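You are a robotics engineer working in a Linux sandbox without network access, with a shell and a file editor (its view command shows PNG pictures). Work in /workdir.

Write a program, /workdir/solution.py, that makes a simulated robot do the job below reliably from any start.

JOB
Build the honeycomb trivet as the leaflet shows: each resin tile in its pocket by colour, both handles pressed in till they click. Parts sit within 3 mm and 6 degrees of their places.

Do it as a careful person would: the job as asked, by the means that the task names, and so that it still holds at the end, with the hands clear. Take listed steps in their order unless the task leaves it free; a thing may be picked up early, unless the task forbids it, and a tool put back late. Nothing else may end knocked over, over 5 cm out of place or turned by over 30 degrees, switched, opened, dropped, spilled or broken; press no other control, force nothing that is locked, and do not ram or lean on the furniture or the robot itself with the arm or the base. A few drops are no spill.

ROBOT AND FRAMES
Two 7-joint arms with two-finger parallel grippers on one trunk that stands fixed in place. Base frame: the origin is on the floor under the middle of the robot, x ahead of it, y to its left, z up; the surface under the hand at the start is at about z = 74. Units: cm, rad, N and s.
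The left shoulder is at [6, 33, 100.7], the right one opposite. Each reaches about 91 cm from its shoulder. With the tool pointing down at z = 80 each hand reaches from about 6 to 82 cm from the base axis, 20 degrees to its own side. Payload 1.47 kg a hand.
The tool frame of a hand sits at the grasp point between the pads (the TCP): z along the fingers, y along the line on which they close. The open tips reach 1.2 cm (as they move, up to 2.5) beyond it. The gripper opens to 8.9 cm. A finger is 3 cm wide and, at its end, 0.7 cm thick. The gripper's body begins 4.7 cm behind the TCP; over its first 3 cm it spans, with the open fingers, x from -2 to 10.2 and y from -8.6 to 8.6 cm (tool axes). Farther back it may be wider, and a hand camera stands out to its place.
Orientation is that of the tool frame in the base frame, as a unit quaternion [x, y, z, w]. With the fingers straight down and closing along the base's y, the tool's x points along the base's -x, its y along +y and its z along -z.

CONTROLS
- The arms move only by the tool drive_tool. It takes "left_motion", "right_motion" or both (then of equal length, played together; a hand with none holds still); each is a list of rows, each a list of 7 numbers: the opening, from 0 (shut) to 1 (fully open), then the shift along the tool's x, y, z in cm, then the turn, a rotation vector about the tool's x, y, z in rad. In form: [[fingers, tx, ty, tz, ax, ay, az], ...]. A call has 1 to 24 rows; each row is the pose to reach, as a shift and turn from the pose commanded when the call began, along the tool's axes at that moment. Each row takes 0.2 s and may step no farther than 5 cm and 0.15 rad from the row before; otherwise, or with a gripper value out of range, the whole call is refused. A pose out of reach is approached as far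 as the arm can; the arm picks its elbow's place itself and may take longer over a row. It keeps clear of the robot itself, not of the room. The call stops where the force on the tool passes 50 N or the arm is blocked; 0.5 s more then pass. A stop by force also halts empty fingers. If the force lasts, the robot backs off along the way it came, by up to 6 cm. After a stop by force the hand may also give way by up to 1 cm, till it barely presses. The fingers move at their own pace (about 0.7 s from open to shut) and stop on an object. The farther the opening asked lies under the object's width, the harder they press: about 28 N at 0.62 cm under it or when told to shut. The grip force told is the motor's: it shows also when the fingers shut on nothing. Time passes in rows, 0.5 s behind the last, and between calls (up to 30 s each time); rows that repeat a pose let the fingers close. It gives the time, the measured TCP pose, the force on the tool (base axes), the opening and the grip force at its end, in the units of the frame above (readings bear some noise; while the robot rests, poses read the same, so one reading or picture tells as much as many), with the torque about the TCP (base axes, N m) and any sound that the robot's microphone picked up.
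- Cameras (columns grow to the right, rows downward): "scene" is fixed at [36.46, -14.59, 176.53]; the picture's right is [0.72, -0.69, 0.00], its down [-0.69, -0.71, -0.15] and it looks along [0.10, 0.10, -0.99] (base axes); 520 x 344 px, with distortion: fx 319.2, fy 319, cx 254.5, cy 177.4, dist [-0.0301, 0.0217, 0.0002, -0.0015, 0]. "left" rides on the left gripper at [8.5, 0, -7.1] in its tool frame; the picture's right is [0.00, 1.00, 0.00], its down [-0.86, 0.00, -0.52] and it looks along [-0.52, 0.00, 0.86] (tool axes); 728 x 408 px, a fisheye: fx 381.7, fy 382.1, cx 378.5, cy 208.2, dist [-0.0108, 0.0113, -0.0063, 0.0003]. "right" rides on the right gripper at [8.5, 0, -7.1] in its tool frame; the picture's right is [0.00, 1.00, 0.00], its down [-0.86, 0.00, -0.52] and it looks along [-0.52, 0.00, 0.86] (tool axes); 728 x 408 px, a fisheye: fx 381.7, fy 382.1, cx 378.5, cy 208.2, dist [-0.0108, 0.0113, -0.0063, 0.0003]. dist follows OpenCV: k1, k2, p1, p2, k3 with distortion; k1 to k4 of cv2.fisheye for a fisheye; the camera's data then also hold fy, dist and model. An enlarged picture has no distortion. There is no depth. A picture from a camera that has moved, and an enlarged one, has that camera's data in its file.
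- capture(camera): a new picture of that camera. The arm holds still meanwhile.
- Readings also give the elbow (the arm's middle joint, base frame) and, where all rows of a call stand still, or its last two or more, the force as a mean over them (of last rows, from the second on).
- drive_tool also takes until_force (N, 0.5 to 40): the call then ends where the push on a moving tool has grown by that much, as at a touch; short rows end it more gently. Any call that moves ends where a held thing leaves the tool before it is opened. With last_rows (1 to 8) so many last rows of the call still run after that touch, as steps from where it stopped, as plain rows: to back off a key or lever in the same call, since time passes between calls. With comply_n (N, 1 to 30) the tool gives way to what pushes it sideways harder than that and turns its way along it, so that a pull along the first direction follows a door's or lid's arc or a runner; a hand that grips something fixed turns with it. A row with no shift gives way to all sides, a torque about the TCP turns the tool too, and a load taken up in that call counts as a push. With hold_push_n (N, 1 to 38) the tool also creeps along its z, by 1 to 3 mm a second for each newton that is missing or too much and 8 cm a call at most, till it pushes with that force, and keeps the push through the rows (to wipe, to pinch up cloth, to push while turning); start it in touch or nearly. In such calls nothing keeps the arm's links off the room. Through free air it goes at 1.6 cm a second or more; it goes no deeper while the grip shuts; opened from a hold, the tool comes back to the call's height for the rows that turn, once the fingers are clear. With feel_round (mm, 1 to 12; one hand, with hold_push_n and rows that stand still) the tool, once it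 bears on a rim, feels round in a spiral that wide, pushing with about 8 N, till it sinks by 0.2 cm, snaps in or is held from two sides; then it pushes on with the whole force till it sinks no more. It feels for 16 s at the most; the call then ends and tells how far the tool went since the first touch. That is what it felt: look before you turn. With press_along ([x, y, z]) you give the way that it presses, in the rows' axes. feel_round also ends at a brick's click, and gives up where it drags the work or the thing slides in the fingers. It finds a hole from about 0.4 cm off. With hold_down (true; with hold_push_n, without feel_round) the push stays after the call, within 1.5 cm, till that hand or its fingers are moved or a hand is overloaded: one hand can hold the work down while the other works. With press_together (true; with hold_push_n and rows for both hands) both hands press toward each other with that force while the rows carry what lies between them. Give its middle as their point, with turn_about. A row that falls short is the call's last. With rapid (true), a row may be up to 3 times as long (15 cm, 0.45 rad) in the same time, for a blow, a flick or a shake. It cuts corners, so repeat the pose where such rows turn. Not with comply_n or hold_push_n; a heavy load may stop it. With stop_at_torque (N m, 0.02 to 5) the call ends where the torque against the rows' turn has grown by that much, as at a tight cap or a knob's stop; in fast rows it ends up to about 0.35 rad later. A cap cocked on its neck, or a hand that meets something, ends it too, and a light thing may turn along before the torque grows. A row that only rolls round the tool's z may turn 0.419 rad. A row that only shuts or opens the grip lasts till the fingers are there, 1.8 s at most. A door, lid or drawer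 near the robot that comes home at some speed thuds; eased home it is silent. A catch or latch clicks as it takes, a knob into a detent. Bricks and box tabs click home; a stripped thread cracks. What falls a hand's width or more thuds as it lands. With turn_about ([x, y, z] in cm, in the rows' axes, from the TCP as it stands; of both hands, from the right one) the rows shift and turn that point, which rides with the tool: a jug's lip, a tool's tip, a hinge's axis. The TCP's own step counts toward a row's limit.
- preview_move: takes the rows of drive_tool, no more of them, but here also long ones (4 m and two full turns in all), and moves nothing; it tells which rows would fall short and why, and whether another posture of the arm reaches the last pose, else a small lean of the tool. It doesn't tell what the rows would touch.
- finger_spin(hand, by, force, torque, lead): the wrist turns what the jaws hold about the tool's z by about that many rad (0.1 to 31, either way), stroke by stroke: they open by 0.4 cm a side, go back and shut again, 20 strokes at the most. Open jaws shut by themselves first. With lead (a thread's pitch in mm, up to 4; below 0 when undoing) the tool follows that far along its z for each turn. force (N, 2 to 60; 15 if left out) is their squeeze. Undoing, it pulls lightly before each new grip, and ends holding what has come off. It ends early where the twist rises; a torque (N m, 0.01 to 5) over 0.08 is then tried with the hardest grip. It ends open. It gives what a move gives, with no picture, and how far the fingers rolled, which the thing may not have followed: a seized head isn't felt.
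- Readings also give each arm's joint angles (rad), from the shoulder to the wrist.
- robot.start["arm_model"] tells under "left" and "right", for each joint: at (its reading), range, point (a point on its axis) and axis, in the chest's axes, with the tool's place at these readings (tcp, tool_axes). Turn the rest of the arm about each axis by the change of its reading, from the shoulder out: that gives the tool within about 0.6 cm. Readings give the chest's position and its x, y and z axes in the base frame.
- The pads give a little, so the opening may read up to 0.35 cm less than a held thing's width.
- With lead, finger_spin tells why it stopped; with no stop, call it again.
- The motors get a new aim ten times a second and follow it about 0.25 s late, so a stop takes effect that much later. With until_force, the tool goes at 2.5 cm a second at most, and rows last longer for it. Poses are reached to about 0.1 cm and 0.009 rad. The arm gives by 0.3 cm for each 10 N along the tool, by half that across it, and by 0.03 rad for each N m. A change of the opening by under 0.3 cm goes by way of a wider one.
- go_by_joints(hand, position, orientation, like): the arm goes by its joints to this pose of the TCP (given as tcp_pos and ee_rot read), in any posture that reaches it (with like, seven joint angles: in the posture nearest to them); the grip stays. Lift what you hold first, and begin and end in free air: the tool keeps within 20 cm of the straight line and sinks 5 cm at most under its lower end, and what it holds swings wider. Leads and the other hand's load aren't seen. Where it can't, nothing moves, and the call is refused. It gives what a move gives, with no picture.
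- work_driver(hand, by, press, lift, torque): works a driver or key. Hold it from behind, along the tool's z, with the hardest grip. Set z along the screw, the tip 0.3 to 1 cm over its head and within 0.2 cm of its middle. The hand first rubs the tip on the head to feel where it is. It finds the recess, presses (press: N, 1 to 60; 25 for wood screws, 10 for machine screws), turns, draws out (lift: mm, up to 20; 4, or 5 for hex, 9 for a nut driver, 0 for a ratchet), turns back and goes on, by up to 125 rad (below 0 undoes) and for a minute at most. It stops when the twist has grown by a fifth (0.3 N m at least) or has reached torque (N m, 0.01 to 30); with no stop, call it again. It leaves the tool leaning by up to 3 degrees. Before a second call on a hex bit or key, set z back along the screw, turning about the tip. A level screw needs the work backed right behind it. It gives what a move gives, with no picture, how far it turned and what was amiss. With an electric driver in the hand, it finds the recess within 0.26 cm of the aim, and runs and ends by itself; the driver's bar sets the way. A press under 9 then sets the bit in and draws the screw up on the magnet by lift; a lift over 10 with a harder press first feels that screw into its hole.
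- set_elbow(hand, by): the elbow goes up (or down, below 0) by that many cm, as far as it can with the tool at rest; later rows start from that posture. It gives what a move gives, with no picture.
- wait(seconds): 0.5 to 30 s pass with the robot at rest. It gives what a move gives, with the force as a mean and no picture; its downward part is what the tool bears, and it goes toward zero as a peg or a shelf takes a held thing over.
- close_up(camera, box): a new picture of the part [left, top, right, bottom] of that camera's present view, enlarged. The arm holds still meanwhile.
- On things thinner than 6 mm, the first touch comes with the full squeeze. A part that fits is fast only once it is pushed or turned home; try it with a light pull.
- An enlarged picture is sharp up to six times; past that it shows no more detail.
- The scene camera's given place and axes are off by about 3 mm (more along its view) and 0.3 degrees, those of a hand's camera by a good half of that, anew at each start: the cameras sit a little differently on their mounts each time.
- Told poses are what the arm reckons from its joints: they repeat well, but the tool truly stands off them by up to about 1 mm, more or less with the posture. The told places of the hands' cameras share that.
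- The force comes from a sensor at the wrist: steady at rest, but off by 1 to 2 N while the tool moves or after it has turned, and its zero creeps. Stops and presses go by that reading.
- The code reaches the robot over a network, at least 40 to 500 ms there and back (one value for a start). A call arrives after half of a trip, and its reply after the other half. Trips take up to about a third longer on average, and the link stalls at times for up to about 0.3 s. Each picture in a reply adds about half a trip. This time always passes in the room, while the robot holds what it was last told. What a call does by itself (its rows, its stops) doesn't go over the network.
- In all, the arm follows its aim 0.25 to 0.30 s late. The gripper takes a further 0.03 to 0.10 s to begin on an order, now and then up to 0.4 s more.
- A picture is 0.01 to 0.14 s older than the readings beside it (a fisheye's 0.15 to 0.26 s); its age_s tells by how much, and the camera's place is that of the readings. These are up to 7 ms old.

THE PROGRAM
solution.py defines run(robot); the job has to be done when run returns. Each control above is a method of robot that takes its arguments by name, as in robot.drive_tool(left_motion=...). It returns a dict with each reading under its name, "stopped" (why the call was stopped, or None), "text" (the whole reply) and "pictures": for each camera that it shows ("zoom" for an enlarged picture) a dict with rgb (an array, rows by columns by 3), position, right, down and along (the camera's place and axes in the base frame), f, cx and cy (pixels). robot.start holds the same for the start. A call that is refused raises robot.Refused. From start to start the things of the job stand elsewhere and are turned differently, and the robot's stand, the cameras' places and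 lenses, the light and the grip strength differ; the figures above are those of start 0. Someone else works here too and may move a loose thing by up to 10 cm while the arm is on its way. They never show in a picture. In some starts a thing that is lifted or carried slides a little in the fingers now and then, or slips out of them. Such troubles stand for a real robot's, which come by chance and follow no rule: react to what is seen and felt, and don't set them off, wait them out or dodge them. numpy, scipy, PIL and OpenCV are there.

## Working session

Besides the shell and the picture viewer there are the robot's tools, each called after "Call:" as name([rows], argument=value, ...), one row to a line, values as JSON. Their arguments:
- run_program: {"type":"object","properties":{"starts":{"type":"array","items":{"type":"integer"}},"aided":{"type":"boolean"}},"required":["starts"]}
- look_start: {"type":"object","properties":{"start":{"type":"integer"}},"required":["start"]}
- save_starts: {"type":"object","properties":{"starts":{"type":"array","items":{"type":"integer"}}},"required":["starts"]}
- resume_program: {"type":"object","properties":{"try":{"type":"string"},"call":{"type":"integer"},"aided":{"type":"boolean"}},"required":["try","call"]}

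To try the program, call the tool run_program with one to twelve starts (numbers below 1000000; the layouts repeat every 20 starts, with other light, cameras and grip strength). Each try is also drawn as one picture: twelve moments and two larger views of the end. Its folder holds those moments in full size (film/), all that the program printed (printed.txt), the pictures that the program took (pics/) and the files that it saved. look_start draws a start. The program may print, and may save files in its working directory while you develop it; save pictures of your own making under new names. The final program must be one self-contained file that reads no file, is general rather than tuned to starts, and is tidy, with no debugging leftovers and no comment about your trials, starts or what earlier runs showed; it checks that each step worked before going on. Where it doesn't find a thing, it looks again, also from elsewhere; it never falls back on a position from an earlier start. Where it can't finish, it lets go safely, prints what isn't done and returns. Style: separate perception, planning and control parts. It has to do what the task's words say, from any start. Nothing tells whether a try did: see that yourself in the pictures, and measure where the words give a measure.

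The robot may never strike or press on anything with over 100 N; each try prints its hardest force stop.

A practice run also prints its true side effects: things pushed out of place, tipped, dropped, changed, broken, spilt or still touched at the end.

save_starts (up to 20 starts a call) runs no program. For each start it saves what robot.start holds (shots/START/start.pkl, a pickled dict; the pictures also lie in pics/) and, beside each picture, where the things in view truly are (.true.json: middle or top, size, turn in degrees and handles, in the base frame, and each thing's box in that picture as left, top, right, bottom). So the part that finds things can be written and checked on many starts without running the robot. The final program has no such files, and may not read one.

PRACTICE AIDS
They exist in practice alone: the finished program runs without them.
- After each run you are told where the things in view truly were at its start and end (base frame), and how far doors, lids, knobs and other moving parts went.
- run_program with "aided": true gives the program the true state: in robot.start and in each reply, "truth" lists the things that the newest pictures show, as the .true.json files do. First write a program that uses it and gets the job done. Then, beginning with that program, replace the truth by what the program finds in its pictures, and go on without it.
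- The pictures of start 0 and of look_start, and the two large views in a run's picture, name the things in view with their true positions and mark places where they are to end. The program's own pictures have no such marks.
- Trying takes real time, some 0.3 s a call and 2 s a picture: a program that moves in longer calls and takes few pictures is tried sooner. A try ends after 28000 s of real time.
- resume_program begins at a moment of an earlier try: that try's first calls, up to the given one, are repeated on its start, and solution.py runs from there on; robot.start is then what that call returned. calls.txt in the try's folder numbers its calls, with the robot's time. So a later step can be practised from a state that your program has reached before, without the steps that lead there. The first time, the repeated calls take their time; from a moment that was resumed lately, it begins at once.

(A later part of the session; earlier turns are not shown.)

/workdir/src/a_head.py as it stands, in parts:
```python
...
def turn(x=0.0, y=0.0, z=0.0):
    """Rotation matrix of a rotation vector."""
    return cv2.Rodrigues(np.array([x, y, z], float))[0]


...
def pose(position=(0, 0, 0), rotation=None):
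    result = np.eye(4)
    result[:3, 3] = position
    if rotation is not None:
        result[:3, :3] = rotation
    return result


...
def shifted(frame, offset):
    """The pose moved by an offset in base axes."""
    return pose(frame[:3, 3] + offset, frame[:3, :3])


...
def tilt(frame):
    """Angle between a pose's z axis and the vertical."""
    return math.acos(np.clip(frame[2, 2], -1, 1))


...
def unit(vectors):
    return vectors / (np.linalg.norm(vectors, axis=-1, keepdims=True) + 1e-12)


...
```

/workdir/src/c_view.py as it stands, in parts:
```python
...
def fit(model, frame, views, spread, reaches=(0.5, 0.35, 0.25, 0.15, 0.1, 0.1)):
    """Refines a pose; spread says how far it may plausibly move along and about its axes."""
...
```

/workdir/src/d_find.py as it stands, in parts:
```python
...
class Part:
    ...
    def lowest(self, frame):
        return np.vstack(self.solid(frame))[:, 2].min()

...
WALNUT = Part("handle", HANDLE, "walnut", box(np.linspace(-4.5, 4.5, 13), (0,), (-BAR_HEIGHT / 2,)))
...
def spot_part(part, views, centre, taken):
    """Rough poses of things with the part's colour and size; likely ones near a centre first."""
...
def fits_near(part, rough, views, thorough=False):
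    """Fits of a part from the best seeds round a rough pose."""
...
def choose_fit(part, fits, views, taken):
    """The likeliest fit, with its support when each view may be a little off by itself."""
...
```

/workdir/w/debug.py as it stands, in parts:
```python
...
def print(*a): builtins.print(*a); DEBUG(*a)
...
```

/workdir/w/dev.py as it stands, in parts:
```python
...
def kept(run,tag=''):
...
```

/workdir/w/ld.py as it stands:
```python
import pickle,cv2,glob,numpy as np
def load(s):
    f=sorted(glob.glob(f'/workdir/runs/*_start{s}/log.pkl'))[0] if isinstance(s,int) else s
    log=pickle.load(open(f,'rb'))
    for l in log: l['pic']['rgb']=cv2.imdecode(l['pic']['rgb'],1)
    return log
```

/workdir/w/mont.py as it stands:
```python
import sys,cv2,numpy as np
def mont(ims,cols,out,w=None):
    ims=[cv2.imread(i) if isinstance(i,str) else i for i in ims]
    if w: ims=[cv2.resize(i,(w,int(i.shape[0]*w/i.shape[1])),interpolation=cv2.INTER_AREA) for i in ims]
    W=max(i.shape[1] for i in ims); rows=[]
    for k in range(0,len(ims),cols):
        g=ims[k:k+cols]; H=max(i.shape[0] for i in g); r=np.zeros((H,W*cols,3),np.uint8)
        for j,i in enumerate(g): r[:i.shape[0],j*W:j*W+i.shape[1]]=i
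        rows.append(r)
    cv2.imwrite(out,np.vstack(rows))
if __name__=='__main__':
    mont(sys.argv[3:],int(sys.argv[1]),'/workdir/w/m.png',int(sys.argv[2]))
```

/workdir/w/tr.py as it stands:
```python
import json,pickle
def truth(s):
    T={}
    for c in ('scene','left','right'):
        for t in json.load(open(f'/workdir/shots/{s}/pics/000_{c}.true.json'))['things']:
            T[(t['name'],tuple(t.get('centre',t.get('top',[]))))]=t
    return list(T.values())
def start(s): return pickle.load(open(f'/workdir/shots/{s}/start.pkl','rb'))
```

```bash
cd /workdir; cat src/g_job.py
```

```text
# =============================================================================
# The job
# =============================================================================

# Stations from which an arm pictures its half of the table: x, y, z, yaw and lean.
# The second round is for what the first one didn't show.
SURVEYS = (((53, 38, 108, 0.6, 0.1), (67, 27, 104, 0.35, 0.05), (61, 9, 105, 0.1, 0.05),
            (50, 20, 108, 0.2, 0.1), (40, 7, 110, 0.0, 0.15), (39, 30, 110, 0.5, 0.15)),
           ((43, 50, 108, 1.0, 0.2), (60, 44, 106, 0.8, 0.0), (64, 16, 103, 1.3, 0.0),
            (57, -2, 104, 0.9, 0.0), (44, 2, 108, 0.9, 0.1), (38, 18, 108, 0.3, 0.3)))
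REACHES = (Reach(1), Reach(-1))
TRIES = 12              # steps and setbacks for each part
SEARCHES = 4            # in a row that don't find the base
FLUSH = 0.3             # a tile that is felt to stand higher than this isn't in its pocket


@dataclass(eq=False)
class Item:
    """A part of the kit and what is known of it."""
    part: Part
    frame: np.ndarray = None    # None while it isn't found
    unsure: bool = False        # it may have left that place
    seat: np.ndarray = None     # its place on the base, once it is at it
    home: bool = False          # a tile was felt to lie in its pocket, a handle has clicked
    stuck: bool = False         # it hangs on its pocket's rim in spite of pressing
    tries: int = 0

    def forget(self):
        self.frame, self.unsure, self.seat, self.home = None, False, None, False


class Bench:
    """What is known of the table, and the looking that keeps it up to date."""

    def __init__(self, rig):
        self.arms = rig.arms
        self.items = [Item(part) for part in (*TILES.values(), WALNUT, WALNUT)]
        self.base = None
        self.clutter = Clutter(np.zeros((0, 3)))
        self.spots = []
        self.snags = []         # blocks where the fingers met something unseen
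        self.calibrated = False
        self.stale = True       # the whole table has to be looked at
        self.searches = 0       # for the base, since it was last found

    def blocks(self, without=None):
        return [block for item in self.items if item is not without and item.frame is not None
                for block in item.part.solid(item.frame)]

    def poses_of(self, part):
        return [item.frame for item in self.items if item.part is part and item.frame is not None]

    def room(self, without=None):
        base = [] if self.base is None else [transform(self.base, BASE.blocks[0])]
        return Room(self.clutter, self.blocks(without) + base + self.snags)

    def seats(self, item):
        """The places on the base that are open to an item, the one that suits it best first."""
        if item.part.is_tile:
            return [TILE_SEATS[item.part.paint]]
        twin, = (other for other in self.items if other.part is item.part and other is not item)

        def detour(seat):
            goal = self.base @ seat
            return distance(goal, item.frame) - (0 if twin.frame is None else distance(goal, twin.frame))

        return sorted((seat for seat in HANDLE_SEATS if seat is not twin.seat), key=detour)

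    def seat_under(self, item, radius):
        return next((seat for seat in self.seats(item)
                     if np.linalg.norm((self.base @ seat - item.frame)[:2, 3]) < radius), None)

    def set_base(self, frame):
        for item in self.items:
            if item.seat is not None:
                item.frame = frame @ inverse(self.base) @ item.frame
        self.base = frame

    # ---- Getting about ----

    def arm(self, reach):
        """An arm in a good posture, with the other one out of its way."""
        other, arm = sorted(self.arms, key=lambda arm: arm.reach == reach)
        self.park(other)
        if arm.wound_up(1.2):
            self.park(arm)
        return arm

    def arm_near(self, frame):
        return self.arm(Reach(1 if frame[1, 3] > 0 else -1))

    def park(self, arm):
        if distance(arm.tool, arm.reach.rest) > 3:
            self.travel(arm, arm.reach.rest)
        if arm.wound_up(0.5):
            arm.untwist()

    def travel(self, arm, tool, held=None):
        """Takes a hand over everything to a pose, if need be by way of a better posture."""
        def go(end):
            arm.move(*route(arm.reach, self.room(held), arm.aim, end, points))

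        points = np.vstack(hand_points(round(max(arm.opening, arm.asked), 1)))[::3]
        if held:
            load = lattice(np.vstack(held.part.model.blocks), 1.0)
            points = np.vstack([points, transform(inverse(arm.tool) @ held.frame, load)])
        with carrying(arm, held):
            try:
                go(tool)
            except FellShort:
                DEBUG(" short", arm.side, arm.joints)
                go(arm.reach.rest)
                arm.untwist()
                go(tool)

    def look(self, arm, frame, radius, *viewpoint):
        """An enlarged picture from a viewpoint, taken between the open fingers."""
        arm.asked = FULL_OPENING
        self.travel(arm, arm.reach.viewpoint(arm.mount, frame[:3, 3], *viewpoint))
        return arm.zoom(frame[:3, 3], radius)

    # ---- Finding things ----

    def survey(self, stations):
        views = []
        for reach in REACHES:
            arm = self.arm(reach)
            arm.asked = 0.45
            for x, y, z, yaw, lean in stations:
                self.travel(arm, pose((x, y * reach.sign, z), tool_rotation(yaw * reach.sign, lean)))
                views.append(arm.capture())
        return views

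    def take_stock(self):
        """Finds the base, the clutter and every part whose place isn't known."""
        self.snags = []
        self.searches += 1
        for stations, twist in zip(SURVEYS, (0.8, 2.0)):
            views = self.survey(stations)
            KEEP("survey", views=views)
            if stations is SURVEYS[0]:
                self.clutter = Clutter(np.vstack([basket_points(views), tall_things(views)]))
                self.spots = bare_spots(views)
            self.stale = not self.find_base(views)
            if not self.stale:
                self.searches = 0
                if self.find_parts(views, twist):
                    break
        if self.stale:
            raise Setback("the base wasn't found")

    def find_base(self, views):
        if not self.calibrated:
            self.base = spot_base(views)
            self.calibrated = all(self.calibrate(self.arm(reach)) for reach in REACHES[::-1])
            return self.calibrated
        if self.inspect(self.arm_near(self.base)):
            return True
        frame = spot_base(views)
        backward = abs(wrap(heading(frame) - heading(self.base))) > math.pi / 2
        self.set_base(nudged(frame, (0, 0, 0, 0, 0, math.pi * backward)))
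        return self.inspect(self.arm_near(self.base))

    def calibrate(self, arm):
        views = [self.look(arm, self.base, 16, away, 0.4, aside * arm.reach.sign, twist)
                 for away, aside, twist in ((31, 0.1, 0.6), (30, 0, 2.6), (26, -0.42, 1.0))]
        result = calibrate(views, self.base)
        KEEP("cal", views=views, base=self.base)
        if result:
            arm.correction, base = result
            for view in views:
                view.frame = view.told @ arm.correction
            self.base = orient_base(views, base)
        DEBUG("base", bool(result), self.base[:3, 3], math.degrees(heading(self.base)))
        return bool(result)

    def find_parts(self, views, twist):
        """Follows up the likeliest places of the missing parts; tells whether all were found."""
        for item in self.items:
            if (item.frame is not None and item.seat is None
                    and np.percentile(item.part.paint_shares(item.frame, views), 70) < 0.5):
                item.forget()
        lost = [item for item in self.items if item.frame is None]
        places = {part.name: spot_part(part, views, self.base, self.poses_of(part))
                  for part in {item.part.name: item.part for item in lost}.values()}
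        for _ in range(4):
            leads = [(item, places[item.part.name].pop(0)) for item in lost
                     if item.frame is None and places[item.part.name]]
            for item, rough in sorted(leads, key=lambda lead: -lead[1][1, 3]):
                self.examine(item, rough, twist)
        return all(item.frame is not None for item in lost)

    def examine(self, item, rough, twist=0.8, margin=0.0):
        """Looks for an item from close by, and notes where it is, if it is there."""
        part, arm = item.part, self.arm_near(rough)
        views = [self.look(arm, rough, (7 if part.is_tile else 9) + margin, 26 + margin, 0.38, aside, twist)
                 for aside in (-0.35, 0.35)]
        item.forget()
        frame = locate_part(part, rough, views, self.poses_of(part))
        KEEP("exam", views=views, part=part.name, rough=rough, frame=frame)
        if frame is not None and not any(other.frame is not None and distance(other.frame, frame) < 1.2
                                         for other in self.items):
            item.frame = frame
            item.seat = self.seat_under(item, 0.6) if tilt(frame) < 0.3 else None

    def verify(self, item):
        """Looks for an item where it was last."""
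        rough = shifted(item.frame, UP * min(TABLE_Z + 1.5 - item.part.lowest(item.frame), 0))
        item.seat = self.seat_under(item, 2.0)
        if item.seat is not None:
            self.inspect(self.arm_near(self.base))
        if item.unsure:
            self.examine(item, rough, margin=5.0)
            if item.frame is not None and distance(item.frame, rough) > 4:
                self.examine(item, item.frame)

    def track_base(self, views):
        frame = follow_base(self.base, [view.covered(self.blocks()) for view in views])
        if frame is None:
            self.stale = True
        else:
            self.set_base(frame)
        return frame is not None

    def inspect(self, arm):
        """Pictures the trivet and checks what is on it; tells whether the base was there."""
        views = [self.look(arm, self.base, 15, 31, 0.42, aside, 0.8) for aside in (-0.3, 0.3)]
        KEEP("check", views=views, base=self.base, seats=[(i.part.name, i.seat) for i in self.items if i.seat is not None], blocks=self.blocks())
        if not self.track_base(views):
            return False
        for view in views:      # so that places count from the base as each picture shows it
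            seen = fit(BASE, self.base, [view.covered(self.blocks())], STEADY, (0.2, 0.1, 0.1))
            view.frame = self.base @ inverse(seen.frame) @ view.frame
        for item in (item for item in self.items if item.seat is not None):
            goal = self.base @ item.seat
            if (looks_seated(item.part, goal, views, 0.5 if item.home else 0.66)
                    and (item.home or right_colour(item.part, goal, views))):
                item.frame, item.unsure = goal, False
            else:
                item.home, item.unsure = False, True
        return True


@contextmanager
def carrying(arm, item):
    """Lets an item's pose follow the hand, however the moves end."""
    start = arm.tool
    try:
        yield
    finally:
        if item:
            item.frame = arm.tool @ inverse(start) @ item.frame


class Job:
    """Puts the parts in, in the leaflet's order, and checks each step."""

    def __init__(self, robot):
        self.rig = Rig(robot)
        self.bench = Bench(self.rig)
        self.held = {}          # arm: item

    # ---- Taking and letting go ----

    def grasp(self, arm, item, move, cover=()):
        """From just above a part: looks once more, goes down and shuts the fingers."""
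        part, grip = item.part, move.grip
        item.unsure = True
        view = arm.zoom(move.source[:3, 3], 7).covered(cover)
        frame = follow_part(part, move.source, [view], doubt=3.0 if cover else 1.0)
        KEEP("pre", views=[view], part=part.name, guess=move.source, frame=frame, blocks=self.bench.blocks(item))
        if frame is None:
            raise Setback(f"the {part.name} isn't where it was")
        tool = frame @ grip.tool
        arm.settle(above(tool, 2.0), 0.15)
        arm.feel(tool, 5, 0.3)
        if distance(arm.tool, tool) > 0.4:
            DEBUG(" snag", difference(tool, arm.tool))
            self.bench.snags += hand_blocks(arm.tool, arm.opening)[0:4:3]
            raise Setback(f"something is in the way beside the {part.name}")
        arm.fingers(grip.width - 0.8)
        DEBUG(" grip", arm.opening, difference(tool, arm.tool)[:3])
        if abs(arm.opening - grip.width) > 0.4:
            raise Setback(f"the fingers missed the {part.name}")
        item.frame, item.seat, self.held[arm] = frame, None, item

    def take(self, item, move):
        arm = self.bench.arm(move.reach)
        DEBUG(">", item.part.name, arm.side, "lean", math.pi - tilt(move.source @ move.grip.tool), move.grip.drop, move.cost)
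        arm.asked = move.grip.width + move.grip.slack
        self.bench.travel(arm, above(move.source @ move.grip.tool))
        self.grasp(arm, item, move)
        with carrying(arm, item):
            arm.rise()
        return arm

    def let_go(self, arm, slack=RELEASE_SLACK):
        arm.fingers(arm.opening + slack)
        self.held.pop(arm, None)
        arm.rise()

    def check_hold(self, arm, item):
        """Measures how a part sits in the fingers now; gives the picture."""
        if not arm.holds:
            raise Setback(f"the {item.part.name} has left the fingers")
        view = arm.zoom(item.frame[:3, 3], 7)
        frame = locate_held(item.part, item.frame, arm.tool, [view])
        KEEP("held", views=[view], part=item.part.name, guess=item.frame, frame=frame, tool=arm.tool)
        if frame is None:
            raise Setback(f"the {item.part.name} isn't in the fingers as it should be")
        item.frame = frame
        return view

    def set_down(self, arm, item, spots):
        """Lowers a held part onto the first of the spots that the arm can reach."""
        foot = np.array([*item.frame[:2, 3], item.part.lowest(item.frame)])
        for tool in (shifted(arm.tool, spot - foot + 2 * UP) for spot in spots):
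            if arm.reach.strain(tool) < math.inf:
                self.bench.travel(arm, tool, item)
                break
        with carrying(arm, item):
            arm.feel(shifted(arm.aim, UP * (TABLE_Z - 0.3 - item.part.lowest(item.frame))), 4, 0.25)
        self.let_go(arm, 1.2)

    def hand_over(self, item, giving, taking):
        """Passes a lying handle from one hand to the other, which gets it by the bar."""
        taker = self.bench.arm(taking.reach)
        giver = self.take(item, giving)
        self.bench.travel(giver, giving.goal @ giving.grip.tool, item)
        self.check_hold(giver, item)
        with carrying(giver, item):
            giver.move(giving.goal @ inverse(item.frame) @ giver.tool)
        aside = np.array([0.0, 14.0 * taker.reach.sign, 0.0])
        ready = above(taking.source @ taking.grip.tool)
        taker.asked = taking.grip.width + taking.grip.slack
        taker.move(shifted(ready, aside + 8 * UP), ready)
        self.grasp(taker, item, taking, hand_blocks(giver.tool, giver.opening)[:6])
        giver.fingers(giver.opening + RELEASE_SLACK)
        del self.held[giver]
        back = nudged(giver.aim, (0, 0, -APPROACH, 0, 0, 0))
        giver.move(back, step=1.5)
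        giver.move(shifted(back, 8 * UP - aside), giver.reach.rest)
        return taker

    def free_hands(self):
        """Puts down what is still held, and takes the fingers up from between things."""
        arms = sorted(self.rig.arms, key=lambda arm: arm in self.held)
        for arm, other in (arms, arms[::-1]):
            item = self.held.get(arm)
            if item and arm.holds and other not in self.held:
                self.bench.park(other)
                self.set_down(arm, item, self.bench.room(item).vacant(self.bench.spots))
            elif item or arm.tool[2, 3] < TABLE_Z + 16:
                self.let_go(arm)

    # ---- Putting a part in ----

    def bring(self, arm, item, seat):
        """Carries a part over its seat and measures both.

        Gives the tool pose that seats it, and the height above that at which to let go.
        """
        bench = self.bench
        for looks in range(4):
            grip = Grip(inverse(item.frame) @ arm.tool, arm.opening, RELEASE_SLACK, 0.0)
            goal, drop = plan_landing(arm.reach, bench.room(item), item.part, grip,
                                      bench.base @ seat, item.frame)
            if goal is None:
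                break
            tool = goal @ grip.tool
            if looks and (abs(difference(above(tool), arm.tool)) < (1, 1, 1, 0.1, 0.1, 0.1)).all():
                return tool, drop
            bench.travel(arm, above(tool), item)
            if not bench.track_base([self.check_hold(arm, item), arm.capture()]):
                raise Setback("the base isn't where it was")
        raise Setback(f"the {item.part.name} can't be seated the way it is held")

    def lower_tile(self, arm, tool, drop):
        """Lowers a tile till it touches or has to be let go; tells whether the pocket took it."""
        arm.feel(above(tool, drop or -0.3), 4)
        DEBUG(" in", difference(tool, arm.tool), drop)
        return arm.tool[2, 3] - tool[2, 3] < max(drop + 0.25, POCKET_DEPTH - TILE_BEVEL)

    def click_handle(self, arm, tool):
        """Presses a handle in, feeling for the holes if need be; tells whether it clicked."""
        self.rig.sounds = ""
        arm.feel(above(tool, -0.2), 4)
        DEBUG(" touch", difference(tool, arm.tool))
        for force in (9, 13):
            if arm.holds and not self.rig.clicked:
                arm.work_in(force)
                DEBUG(" in", difference(tool, arm.tool))
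        return self.rig.clicked

    def put_in(self, arm, item, seat):
        for _ in range(3):
            tool, drop = self.bring(arm, item, seat)
            with carrying(arm, item):
                arm.move(above(tool, 2.6))
                arm.settle(above(tool, max(1.1, drop + 0.2)), 0.07)
                if self.lower_tile(arm, tool, drop) if item.part.is_tile else self.click_handle(arm, tool):
                    break
                arm.rise()
        else:
            raise Setback(f"the {item.part.name} wouldn't go in")
        if not arm.holds:
            raise Setback(f"the {item.part.name} has left the fingers")
        item.seat = seat
        self.let_go(arm)
        item.home = not item.part.is_tile and self.rig.clicked
        self.bench.inspect(arm)

    def ready_tips(self, reach, tool):
        """Brings shut fingers to just above a pose."""
        arm = self.bench.arm(reach)
        arm.asked = 0.0
        self.bench.travel(arm, above(tool))
        arm.settle(above(tool, 1.2), 0.15)
        return arm

    def press_tile(self, item):
        """Feels whether a tile lies on its pocket's floor, and slides it off the rim if not."""
        def excess():
            return arm.tool[2, 3] - tool[2, 3]

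        goal = self.bench.base @ item.seat
        reaches = [arm.reach for arm in sorted(self.rig.arms, key=lambda arm: distance(arm.tool, goal))]
        plan = plan_press(reaches, self.bench.room(item), (*item.frame[:2, 3], goal[2, 3]))
        if not plan:
            raise Setback(f"no hand gets at the {item.part.name}")
        arm, tool = self.ready_tips(*plan), plan[1]
        arm.feel(above(tool, -0.3), 4)
        DEBUG(" press", difference(tool, arm.tool), difference(goal, item.frame))
        doubtful = excess() > FLUSH or distance(item.frame, goal) > 0.15 or tilt(item.frame) > 0.05
        if doubtful and excess() > FLUSH / 2:
            askew = wrap(heading(item.frame) - heading(goal), SIXTH)
            slide = pose((*goal[:2, 3], -0.15), turn(z=-askew)) @ pose((*-item.frame[:2, 3], 0))
            arm.drive(glide(arm.reach, arm.aim, slide @ arm.aim, 0.08))
            arm.feel(shifted(arm.aim, -0.8 * UP), 6)
            DEBUG(" slid", difference(tool, arm.tool))
        if doubtful and excess() > FLUSH / 2:
            arm.work_in(6)
            DEBUG(" worked", difference(tool, arm.tool))
        on_floor = -2 * FLUSH < excess() <= FLUSH
        arm.rise()
        item.home, item.stuck = on_floor, not on_floor
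        if not on_floor:
            self.bench.examine(item, goal)
        elif doubtful:
            self.bench.inspect(arm)

    def topple(self, item):
        plan = plan_topple(REACHES, self.bench.room(), item.frame)
        if not plan:
            raise Setback(f"no hand gets at the {item.part.name}")
        reach, start, end = plan
        arm = self.ready_tips(reach, start)
        item.unsure = True
        arm.feel(start, 4, 0.3)
        arm.feel(end, 5, 0.3)

    def install(self, item):
        """Takes a part to its seat, or else to a place from which it can be taken there."""
        bench = self.bench
        scene = REACHES, bench.room(item), item.part, item.frame
        for seat in bench.seats(item):
            if item.part.has_fallen(item.frame):
                moves = plan_handover(*scene, [bench.base @ seat])
                arm = moves and self.hand_over(item, *moves)
            else:
                move = plan_move(*scene, [bench.base @ seat])
                arm = move and self.take(item, move)
            if arm:
                return self.put_in(arm, item, seat)
        move = plan_relay(*scene, bench.spots)
        if not move:
            bench.stale = item.unsure = True
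            raise Setback(f"no hand gets at the {item.part.name}")
        arm = self.take(item, move)
        bench.travel(arm, shifted(move.goal @ move.grip.tool, 2 * UP), item)
        return self.set_down(arm, item, [])

    # ---- The whole ----

    def next_item(self):
        """Tiles in the leaflet's order, then the handles; of those, one that has fallen first."""
        def rank(item):
            return (not item.part.is_tile, item.frame is None or not item.part.has_fallen(item.frame))

        return min((item for item in self.bench.items if not item.home and item.tries < TRIES),
                   key=rank, default=None)

    def advance(self, item):
        """Looks at what is in doubt, and takes the step that an item needs next."""
        bench = self.bench
        self.free_hands()
        if bench.stale:
            bench.take_stock()
        for other in bench.items:
            if other.unsure:
                bench.verify(other)
        if item.frame is None:
            bench.take_stock()
        if item.frame is None:
            item.tries += 3
            raise Setback(f"the {item.part.name} wasn't found")
        if item.part.is_on_edge(item.frame):
            self.topple(item)
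        elif item.part.is_tile and item.seat is not None and not item.stuck:
            self.press_tile(item)
        else:
            item.stuck = False
            self.install(item)

    def attempt(self, step, *arguments):
        try:
            step(*arguments)
        except Setback as setback:
            print(f"Setback: {setback}.")

    def build(self):
        for arm in self.rig.arms:
            self.attempt(self.bench.park, arm)
        while self.bench.searches < SEARCHES and (item := self.next_item()):
            item.tries += 1
            self.attempt(self.advance, item)

    def finish(self):
        self.attempt(self.free_hands)
        for arm in self.rig.arms:
            self.attempt(self.bench.park, arm)
        missing = [item.part.name for item in self.bench.items if not item.home]
        print(f"Not in place: {', '.join(missing)}." if missing else "The trivet is built.")


def run(robot):
    job = Job(robot)
    try:
        job.build()
    finally:
        job.finish()
```

```bash
cd /workdir; cat w/debug.py w/probe31.py w/t25.py w/t27.py w/dev.py w/ed.py
```

```text
import pickle
np.set_printoptions(precision=2, suppress=True, linewidth=200)
_count = itertools.count()
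def _short(a):
    if isinstance(a, (float, np.floating)): return round(float(a), 2)
    if isinstance(a, tuple): return ' '.join(str(_short(b)) for b in a)
    return a
import builtins
def DEBUG(*a): builtins.print(*map(_short, a), file=open('debug.txt', 'a'))
def print(*a): builtins.print(*a); DEBUG(*a)
def SOUND(r):
    return [l for l in r['text'].split('\n') if not l.startswith(('t:', 'left_', 'right_', 'chest', 'left j', 'right j', 'stops so', 'stopped in'))], [k for k in r if 'sound' in k or 'heard' in k]
def KEEP(tag, **k):
    for key in k:
        if key.startswith('views'):
            k[key] = [dict(rgb=cv2.imencode('.png', v.rgb)[1], size=v.size, cast=v.cast, told=v.told, frame=v.frame, focal=v.focal, centre=v.centre, fisheye=v.fisheye, hidden=cv2.imencode('.png', v.hidden.astype(np.uint8))[1]) for v in k[key]]
    pickle.dump(k, open(f'k{next(_count):03d}_{tag}.pkl', 'wb'))

_put_in = Job.put_in
_state = dict(n=0, tiles=0)
def _faulty(self, arm, item, seat):
    rng = _state.setdefault('rng', np.random.default_rng(int(abs(self.bench.base[0, 3]) * 1e4) % 100000))
    if not item.part.is_tile and not _state.get(id(item)):
        _state[id(item)] = 1
        goal = self.bench.base @ seat
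        kind = rng.choice(['rack', 'mid', 'tiles', 'seat'])
        here = item.frame[:3, 3]
        to = dict(rack=here + [rng.uniform(-1.5, 1.5), rng.uniform(-1.5, 1.5), 0], mid=(here + goal[:3, 3]) / 2, tiles=0.5 * self.bench.base[:3, 3] + 0.5 * goal[:3, 3], seat=0.1 * here + 0.9 * goal[:3, 3])[kind]
        tool = shifted(arm.aim, [*(to - here)[:2], 0 if kind == 'rack' else max(84.5 - here[2], 0)])
        print("INJECT", kind, to)
        self.bench.travel(arm, tool, item)
        keep = arm.asked
        arm.fingers(arm.opening + 0.8); arm.fingers(keep)
        raise Setback("injected drop")
    return _put_in(self, arm, item, seat)
Job.put_in = _faulty
import dev
from dev import *
log=[]
dev.DEBUG=lambda *a: log.append(a)
for r in sys.argv[1:]:
    for k in kept(r,'exam'):
        part=WALNUT if k['part']=='handle' else TILES[k['part'].split()[0]]
        t=time.time(); f=locate_part(part,k['rough'],k['views'],[]); a=log[-1]
        o=k['frame']
        print(r,k['file'][:4],a[0].split()[0],a[1],a[2].round(2),'tilt %.2f n %d sup %.2f len %d'%a[3:], 'old',None if o is None else '%.2f/%.2f'%(np.linalg.norm(o[:3,3]-a[2]),tilt(o)),'%.0fs'%(time.time()-t),flush=True)
from dev import *
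mount=pose((8.5,0,-7.1))
for b in [(46.2,9.9),(65.6,-6.9),(40.1,-3.4),(64.5,4.1),(42.2,-8.5)]:
    for R in REACHES:
        o=[]
        for away,aside,tw in ((33, 0, 0.6),(31, 0.1, 0.6), (30, 0, 2.6),(24, -0.25, 1.2), (26, -0.42, 1.0)):
            t=R.viewpoint(mount,np.array([*b,76.6]),away,.4,aside*R.sign,tw); o.append('%s %.1f'%(R.wrist(t)[:2].round(),R.strain(t)))
        print(b,R.sign,*o,sep=' | ')
# grips: fingers clear of the handle itself?
room=Room(Clutter(np.zeros((0,3))),HANDLE_BLOCKS)
print([round(room.gap(transform(g.tool,hand_points(round(g.width+g.slack,1))[0])),2) for g in lifting_grips()])
for r,ns in (('017_start410',['k039']),('017_start401',['k036','k037','k046','k051']),('017_start417',['k037','k049','k056']),('017_start400',['k043']),('017_start418',['k105','k116']),('016_start311',['k004','k003','k005']),('014_start212',['k%03d'%i for i in range(3,12)])):
    V=balanced(kept(r,'survey')[0]['views']); cl=Clutter(np.vstack([basket_points(V),tall_things(V)])); spots=bare_spots(V)
    base=kept(r,'check')[0]['base']
    room=Room(cl,[transform(base,BASE.blocks[0])]+[transform(base@s,TILE_BLOCK) for s in TILE_SEATS.values()])
    for k in kept(r,'exam'):
        if k['file'][:4] not in ns or k['part']!='handle': continue
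        f=locate_part(WALNUT,k['rough'],k['views'],[])
        if f is None or tilt(f)<.7: print(r,k['file'],f is None); continue
        t=time.time(); h=plan_handover(REACHES,room,WALNUT,f,[base@HANDLE_SEATS[0]]); t1=time.time(); m=plan_relay(REACHES,room,WALNUT,f,spots)
        print(r,k['file'][:4],f[:3,3],'tilt %.2f'%tilt(f),'handover',h and (round(h[0].cost,2),round(h[1].cost,2)),'relay',m and (round(m.cost,2),m.reach.sign,m.grip.slack,round(math.pi-tilt(m.source@m.grip.tool),2),round(math.pi-tilt(m.goal@m.grip.tool),2),round(tilt(m.goal),2),m.goal[:3,3]),'%.1f %.1f'%(t1-t,time.time()-t1))
import glob,sys,time
exec(''.join(open(f).read() for f in sorted(glob.glob('/workdir/src/[a-z]_*.py'))))
def DEBUG(*a):
    if VERBOSE: print(*a)
VERBOSE=False
from ld import load
from tr import truth,start
from mont import mont
np.set_printoptions(precision=3,suppress=True,linewidth=170)
def view_of(l): return View(l['pic'],[transform(l['tool'],b) for b in finger_boxes(l['opening'])+body_boxes(l['opening'])[:4]])
def start_views(s):
    d=start(s); return [view_of(dict(pic=d['pictures'][k],opening=8.87,tool=pose(d[k+'_tcp_pos'],Rotation.from_quat(d[k+'_ee_rot']).as_matrix()))) for k in ('left','right')]
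def draw(view,model,frame,col=(0,255,0),im=None):
    im=view.rgb[:,:,::-1].copy() if im is None else im
    for p in view.project(transform(frame,outline(model,frame,view)[0])): cv2.circle(im,tuple(int(v*8) for v in p),16,col,-1,cv2.LINE_AA,3)
    return im
OLD=[22,26,27,31,33,37];NEW=[43,45,52,53,54]
import pickle
def kept(run,tag=''):
    out=[]
    for f in sorted(glob.glob(f'/workdir/runs/{run}/k*_{tag}*.pkl')):
        k=pickle.load(open(f,'rb')); k['file']=f.split('/')[-1]
        for key in k:
            if key.startswith('views'):
                V=[]
                for d in k[key]:
                    v=View.__new__(View); v.__dict__.update(d); v.rgb=cv2.imdecode(v.rgb,1); v.hidden=cv2.imdecode(v.hidden,0)>0; v.cast=d.get('cast',(0,0)); V.append(v)
                k[key]=V
        out.append(k)
    return out

def balanced(V):
    n=len(V)//2
    for h in (V[:n],V[n:]):
        c=colour_cast(h[0])
        for v in h: v.cast=c; v.__dict__.pop('features',None)
    return V
def sub(f,a,b):
    f='/workdir/src/'+{'A':'a_head','B':'b_shapes','C':'c_view','D':'d_find','P':'e_plan','F':'f_control','G':'g_job'}[f]+'.py'
    s=open(f).read(); assert s.count(a)==1,(f,a,s.count(a)); open(f,'w').write(s.replace(a,b))
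```

```bash
cd /workdir/w; cat > t29.py <<'EOF'
import dev
from dev import *
cases=[('014_start212','k003'),('012_start12',None),('013_start111',None),('017_start401','k057'),('017_start401','k034'),('016_start311',None),('013_start102',None),('013_start107',None)]
for r,n in cases:
    for k in kept(r,'exam'):
        if k['part']!='handle' or (n and k['file'][:4]!=n): continue
        part,views,rough=WALNUT,k['views'],k['rough']
        t=time.time()
        fits=list(fits_near(part,rough,views)); best=choose_fit(part,fits,views,[])
        if best.support<0.8:
            for lead in spot_part(part,views,rough,[])[:2]: fits+=fits_near(part,lead,views,True)
            best=choose_fit(part,fits,views,[])
        t1=time.time()
        s='%s %s %s tilt %.2f sup %.2f low %.2f'%(r,k['file'][:4],best.frame[:3,3],tilt(best.frame),best.support,part.lowest(best.frame))
        top=sorted([f for f in fits if f.length>30],key=lambda f:-f.support)[:3]
        for f in [best]+top:
            for roll,dz in itertools.product((-0.3,0,0.3),(-0.4,0,0.4)):
                g=f.frame@pose((0,0,-0.7),turn(x=roll))@pose((0,0,0.7))
                ray=unit(np.mean([v.frame[:3,3] for v in views],0)-g[:3,3])
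                fits.append(fit(part.model,shifted(g,ray*dz),views,(1,1,1,.3,.3,.3),(0.35,0.25,0.15,0.1,0.1)))
        b2=choose_fit(part,fits,views,[])
        print(s,'-> %s tilt %.2f sup %.2f low %.2f'%(b2.frame[:3,3],tilt(b2.frame),b2.support,part.lowest(b2.frame)),'%.0f %.0f'%(t1-t,time.time()-t1),flush=True)
EOF
(OMP_NUM_THREADS=1 timeout 550 python t29.py > a.out 2>&1 &) ; OMP_NUM_THREADS=1 timeout 550 python t27.py > b.out 2>&1; cat a.out b.out
```

```text
014_start212 k003 [61.635 39.639 75.454] tilt 1.41 sup 0.69 low 73.96 -> [61.628 39.622 75.487] tilt 1.40 sup 0.73 low 73.97 14 1
012_start12 k003 [61.56  39.791 75.251] tilt 1.48 sup 0.71 low 73.94 -> [61.566 39.797 75.221] tilt 1.49 sup 0.73 low 73.89 13 1
012_start12 k011 [ 61.812 -23.998  79.002] tilt 0.00 sup 0.97 low 75.20 -> [ 61.812 -23.998  79.002] tilt 0.00 sup 0.97 low 75.20 2 1
012_start12 k056 [38.072  0.009 77.898] tilt 0.00 sup 0.98 low 74.09 -> [38.072  0.009 77.898] tilt 0.00 sup 0.98 low 74.09 2 1
012_start12 k059 [ 61.816 -24.011  78.996] tilt 0.00 sup 0.95 low 75.20 -> [ 61.816 -24.011  78.996] tilt 0.00 sup 0.95 low 75.20 2 1
012_start12 k060 [38.05  -0.001 77.834] tilt 0.00 sup 0.95 low 74.03 -> [38.05  -0.001 77.834] tilt 0.00 sup 0.95 low 74.03 2 1
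012_start12 k065 [37.827 18.04  77.918] tilt 0.00 sup 0.97 low 74.11 -> [37.828 18.04  77.918] tilt 0.00 sup 0.97 low 74.11 2 1
012_start12 k067 [37.868 18.047 77.901] tilt 0.00 sup 0.94 low 74.10 -> [37.868 18.047 77.901] tilt 0.00 sup 0.94 low 74.10 2 1
012_start12 k072 [38.198 18.226 81.747] tilt 0.00 sup 0.98 low 77.94 -> [38.198 18.226 81.747] tilt 0.00 sup 0.98 low 77.94 2 1
012_start12 k077 [ 53.169 -17.933  78.73 ] tilt 0.00 sup 0.86 low 74.93 -> [ 53.169 -17.933  78.73 ] tilt 0.00 sup 0.86 low 74.93 2 1
012_start12 k079 [38.032 18.162 77.903] tilt 0.00 sup 0.97 low 74.10 -> [38.032 18.162 77.903] tilt 0.00 sup 0.97 low 74.10 2 1
012_start12 k080 [ 53.165 -17.937  78.761] tilt 0.00 sup 0.92 low 74.94 -> [ 53.165 -17.937  78.761] tilt 0.00 sup 0.92 low 74.94 2 1
012_start12 k085 [ 53.11  -17.943  78.708] tilt 0.00 sup 0.87 low 74.91 -> [ 53.11  -17.943  78.708] tilt 0.00 sup 0.87 low 74.91 2 1
013_start111 k003 [61.758 29.645 75.081] tilt 1.67 sup 0.73 low 74.06 -> [61.758 29.645 75.081] tilt 1.67 sup 0.73 low 74.06 13 1
013_start111 k011 [ 61.884 -33.953  79.064] tilt 0.00 sup 0.98 low 75.26 -> [ 61.884 -33.953  79.064] tilt 0.00 sup 0.98 low 75.26 2 1
017_start401 k057 [38.656 15.927 74.711] tilt 3.11 sup 0.75 low 74.63 -> [38.738 15.967 74.871] tilt 2.81 sup 0.89 low 74.56 14 1
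017_start401 k034 [ 62.762 -32.731  77.242] tilt 0.58 sup 0.66 low 73.74 -> [ 62.759 -32.734  77.245] tilt 0.57 sup 0.66 low 73.73 9 1
016_start311 k003 [61.612 29.765 75.072] tilt 1.69 sup 0.77 low 74.06 -> [61.612 29.765 75.072] tilt 1.69 sup 0.77 low 74.06 14 1
016_start311 k011 [ 61.743 -33.973  79.016] tilt 0.00 sup 0.99 low 75.20 -> [ 61.744 -33.972  79.018] tilt 0.00 sup 0.99 low 75.21 2 1
013_start102 k003 [65.951 29.54  75.112] tilt 1.48 sup 0.82 low 73.85 -> [65.953 29.542 75.119] tilt 1.48 sup 0.83 low 73.87 2 1
013_start102 k011 [ 67.169 -34.632  79.018] tilt 0.00 sup 0.97 low 75.22 -> [ 67.169 -34.632  79.018] tilt 0.00 sup 0.97 low 75.22 2 1
013_start107 k004 [66.171 21.347 75.676] tilt 1.57 sup 0.90 low 74.87 -> [66.171 21.347 75.676] tilt 1.57 sup 0.90 low 74.87 2 1
013_start107 k011 [ 61.79  -29.018  79.074] tilt 0.00 sup 0.95 low 75.27 -> [ 61.79  -29.018  79.074] tilt 0.00 sup 0.95 low 75.27 2 1
(46.2, 9.9) | 1 | [42. 10.] 0.5 | [43.  7.] 0.4 | [48.  7.] 0.0 | [42. 14.] 0.0 | [41. 19.] 0.0
(46.2, 9.9) | -1 | [42.  9.] 0.6 | [42. 12.] 0.5 | [47. 13.] 0.0 | [43.  5.] 0.0 | [44. -0.] 0.0
(65.6, -6.9) | 1 | [58. -5.] 0.7 | [58. -7.] 0.6 | [59. -5.] 0.1 | [62. -2.] 0.0 | [61.  3.] 0.0
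(65.6, -6.9) | -1 | [61. -6.] 0.6 | [63. -3.] 0.5 | [66. -5.] 0.3 | [ 61. -11.] 0.0 | [ 59. -15.] 0.0
(40.1, -3.4) | 1 | [36. -2.] 0.6 | [36. -6.] 0.4 | [41. -7.] 0.0 | [37.  2.] 0.0 | [37.  7.] 0.0
(40.1, -3.4) | -1 | [36. -4.] 0.5 | [36. -1.] 0.4 | [41. -0.] 0.0 | [37. -8.] 0.0 | [ 36. -13.] 0.0
(64.5, 4.1) | 1 | [60.  3.] 0.6 | [61.  1.] 0.5 | [65.  2.] 0.4 | [60.  8.] 0.0 | [58. 13.] 0.0
(64.5, 4.1) | -1 | [59.  3.] 0.7 | [58.  5.] 0.5 | [61.  4.] 0.5 | [61. -0.] 0.0 | [59. -5.] 0.0
(42.2, -8.5) | 1 | [38. -7.] 0.6 | [ 38. -11.] 0.4 | [ 43. -12.] 0.0 | [40. -3.] 0.0 | [40.  2.] 0.0
(42.2, -8.5) | -1 | [38. -8.] 0.5 | [39. -5.] 0.3 | [44. -6.] 0.0 | [ 38. -13.] 0.0 | [ 37. -18.] 0.0
[np.float64(0.24), np.float64(0.21), np.float64(0.22), np.float64(0.24), np.float64(0.21), np.float64(0.22), np.float64(0.24), np.float64(0.21), np.float64(0.22), np.float64(0.24), np.float64(0.21), np.float64(0.22), np.float64(0.16), np.float64(0.2), np.float64(0.3), np.float64(0.16), np.float64(0.2), np.float64(0.3), np.float64(0.16), np.float64(0.2), np.float64(0.3), np.float64(0.16), np.float64(0.2), np.float64(0.3), np.float64(0.6), np.float64(0.6), np.float64(0.6), np.float64(0.6), np.float64(0.6), np.float64(0.6), np.float64(0.6), np.float64(0.6), np.float64(0.6), np.float64(0.6), np.float64(0.6), np.float64(0.6), np.float64(0.6), np.float64(0.6), np.float64(0.6), np.float64(0.6), np.float64(0.6), np.float64(0.6), np.float64(0.6), np.float64(0.6), np.float64(0.6), np.float64(0.6)]
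017_start410 k039 [31.248  5.413 76.919] tilt 1.53 handover None relay (np.float64(1.3), 1, 1.2, 0.05, 0.42, 1.57, array([ 38. , -18. ,  75.8])) 0.0 0.1
017_start401 k036 [ 62.725 -33.71   73.929] tilt 3.10 handover None relay (np.float32(0.51), -1, 1.4, 0.71, 0.32, 2.15, array([ 36.  , -16.  ,  75.67])) 0.0 0.1
017_start401 k037 [ 62.753 -33.875  74.704] tilt 2.07 handover (np.float32(3.42), 0.57) relay (np.float32(3.42), -1, 1.4, 0.92, 0.42, 1.57, array([ 36. , -16. ,  75.8])) 0.2 0.1
017_start401 k046 [62.324  1.678 77.127] tilt 2.97 handover None relay (0.5, 1, 1.4, 0.69, 0.32, 2.15, array([ 36.  , -16.  ,  75.67])) 0.0 0.1
017_start401 k051 [62.644  3.304 78.265] tilt 1.13 handover (np.float64(0.24), 0.56) relay (np.float64(0.24), 1, 1.4, 0.12, 0.42, 1.57, array([ 36. , -16. ,  75.8])) 0.4 0.1
017_start417 k037 [52.121 -4.437 77.093] tilt 2.97 handover None relay (0.5, 1, 1.4, 0.68, 0.32, 2.15, array([36.  , 20.  , 75.67])) 0.0 0.1
017_start417 k049 [62.318 27.551 73.998] tilt 3.11 handover None relay (0.5, 1, 1.4, 0.71, 0.32, 2.15, array([36.  , 20.  , 75.67])) 0.0 0.1
017_start417 k056 [56.076 13.474 75.711] tilt 1.58 handover (0.0, 0.56) relay (0.0, -1, 1.4, 0.43, 0.42, 1.57, array([36. , 20. , 75.8])) 0.3 0.1
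017_start400 k043 [ 73.181 -10.198  73.921] tilt 3.11 handover None relay (0.5, 1, 1.4, 0.7, 0.32, 2.15, array([36.  , 12.  , 75.67])) 0.0 0.1
017_start418 k105 [ 71.531 -19.802  75.743] tilt 1.89 handover (0.03, 0.56) relay (0.03, -1, 1.4, 0.74, 0.42, 1.57, array([42. ,  0. , 75.8])) 0.1 0.1
017_start418 k116 [68.935  9.199 78.53 ] tilt 1.51 handover None relay (np.float64(0.56), 1, 1.4, 0.69, 0.02, 2.15, array([42.  ,  0.  , 75.67])) 0.0 0.1
016_start311 k003 [61.612 29.765 75.072] tilt 1.69 handover (np.float32(0.36), 0.56) relay (np.float32(0.36), 1, 1.4, 0.54, 0.42, 1.57, array([38. , -4. , 75.8])) 0.2 0.1
014_start212 k003_exam.pkl True
014_start212 k011_exam.pkl False
```

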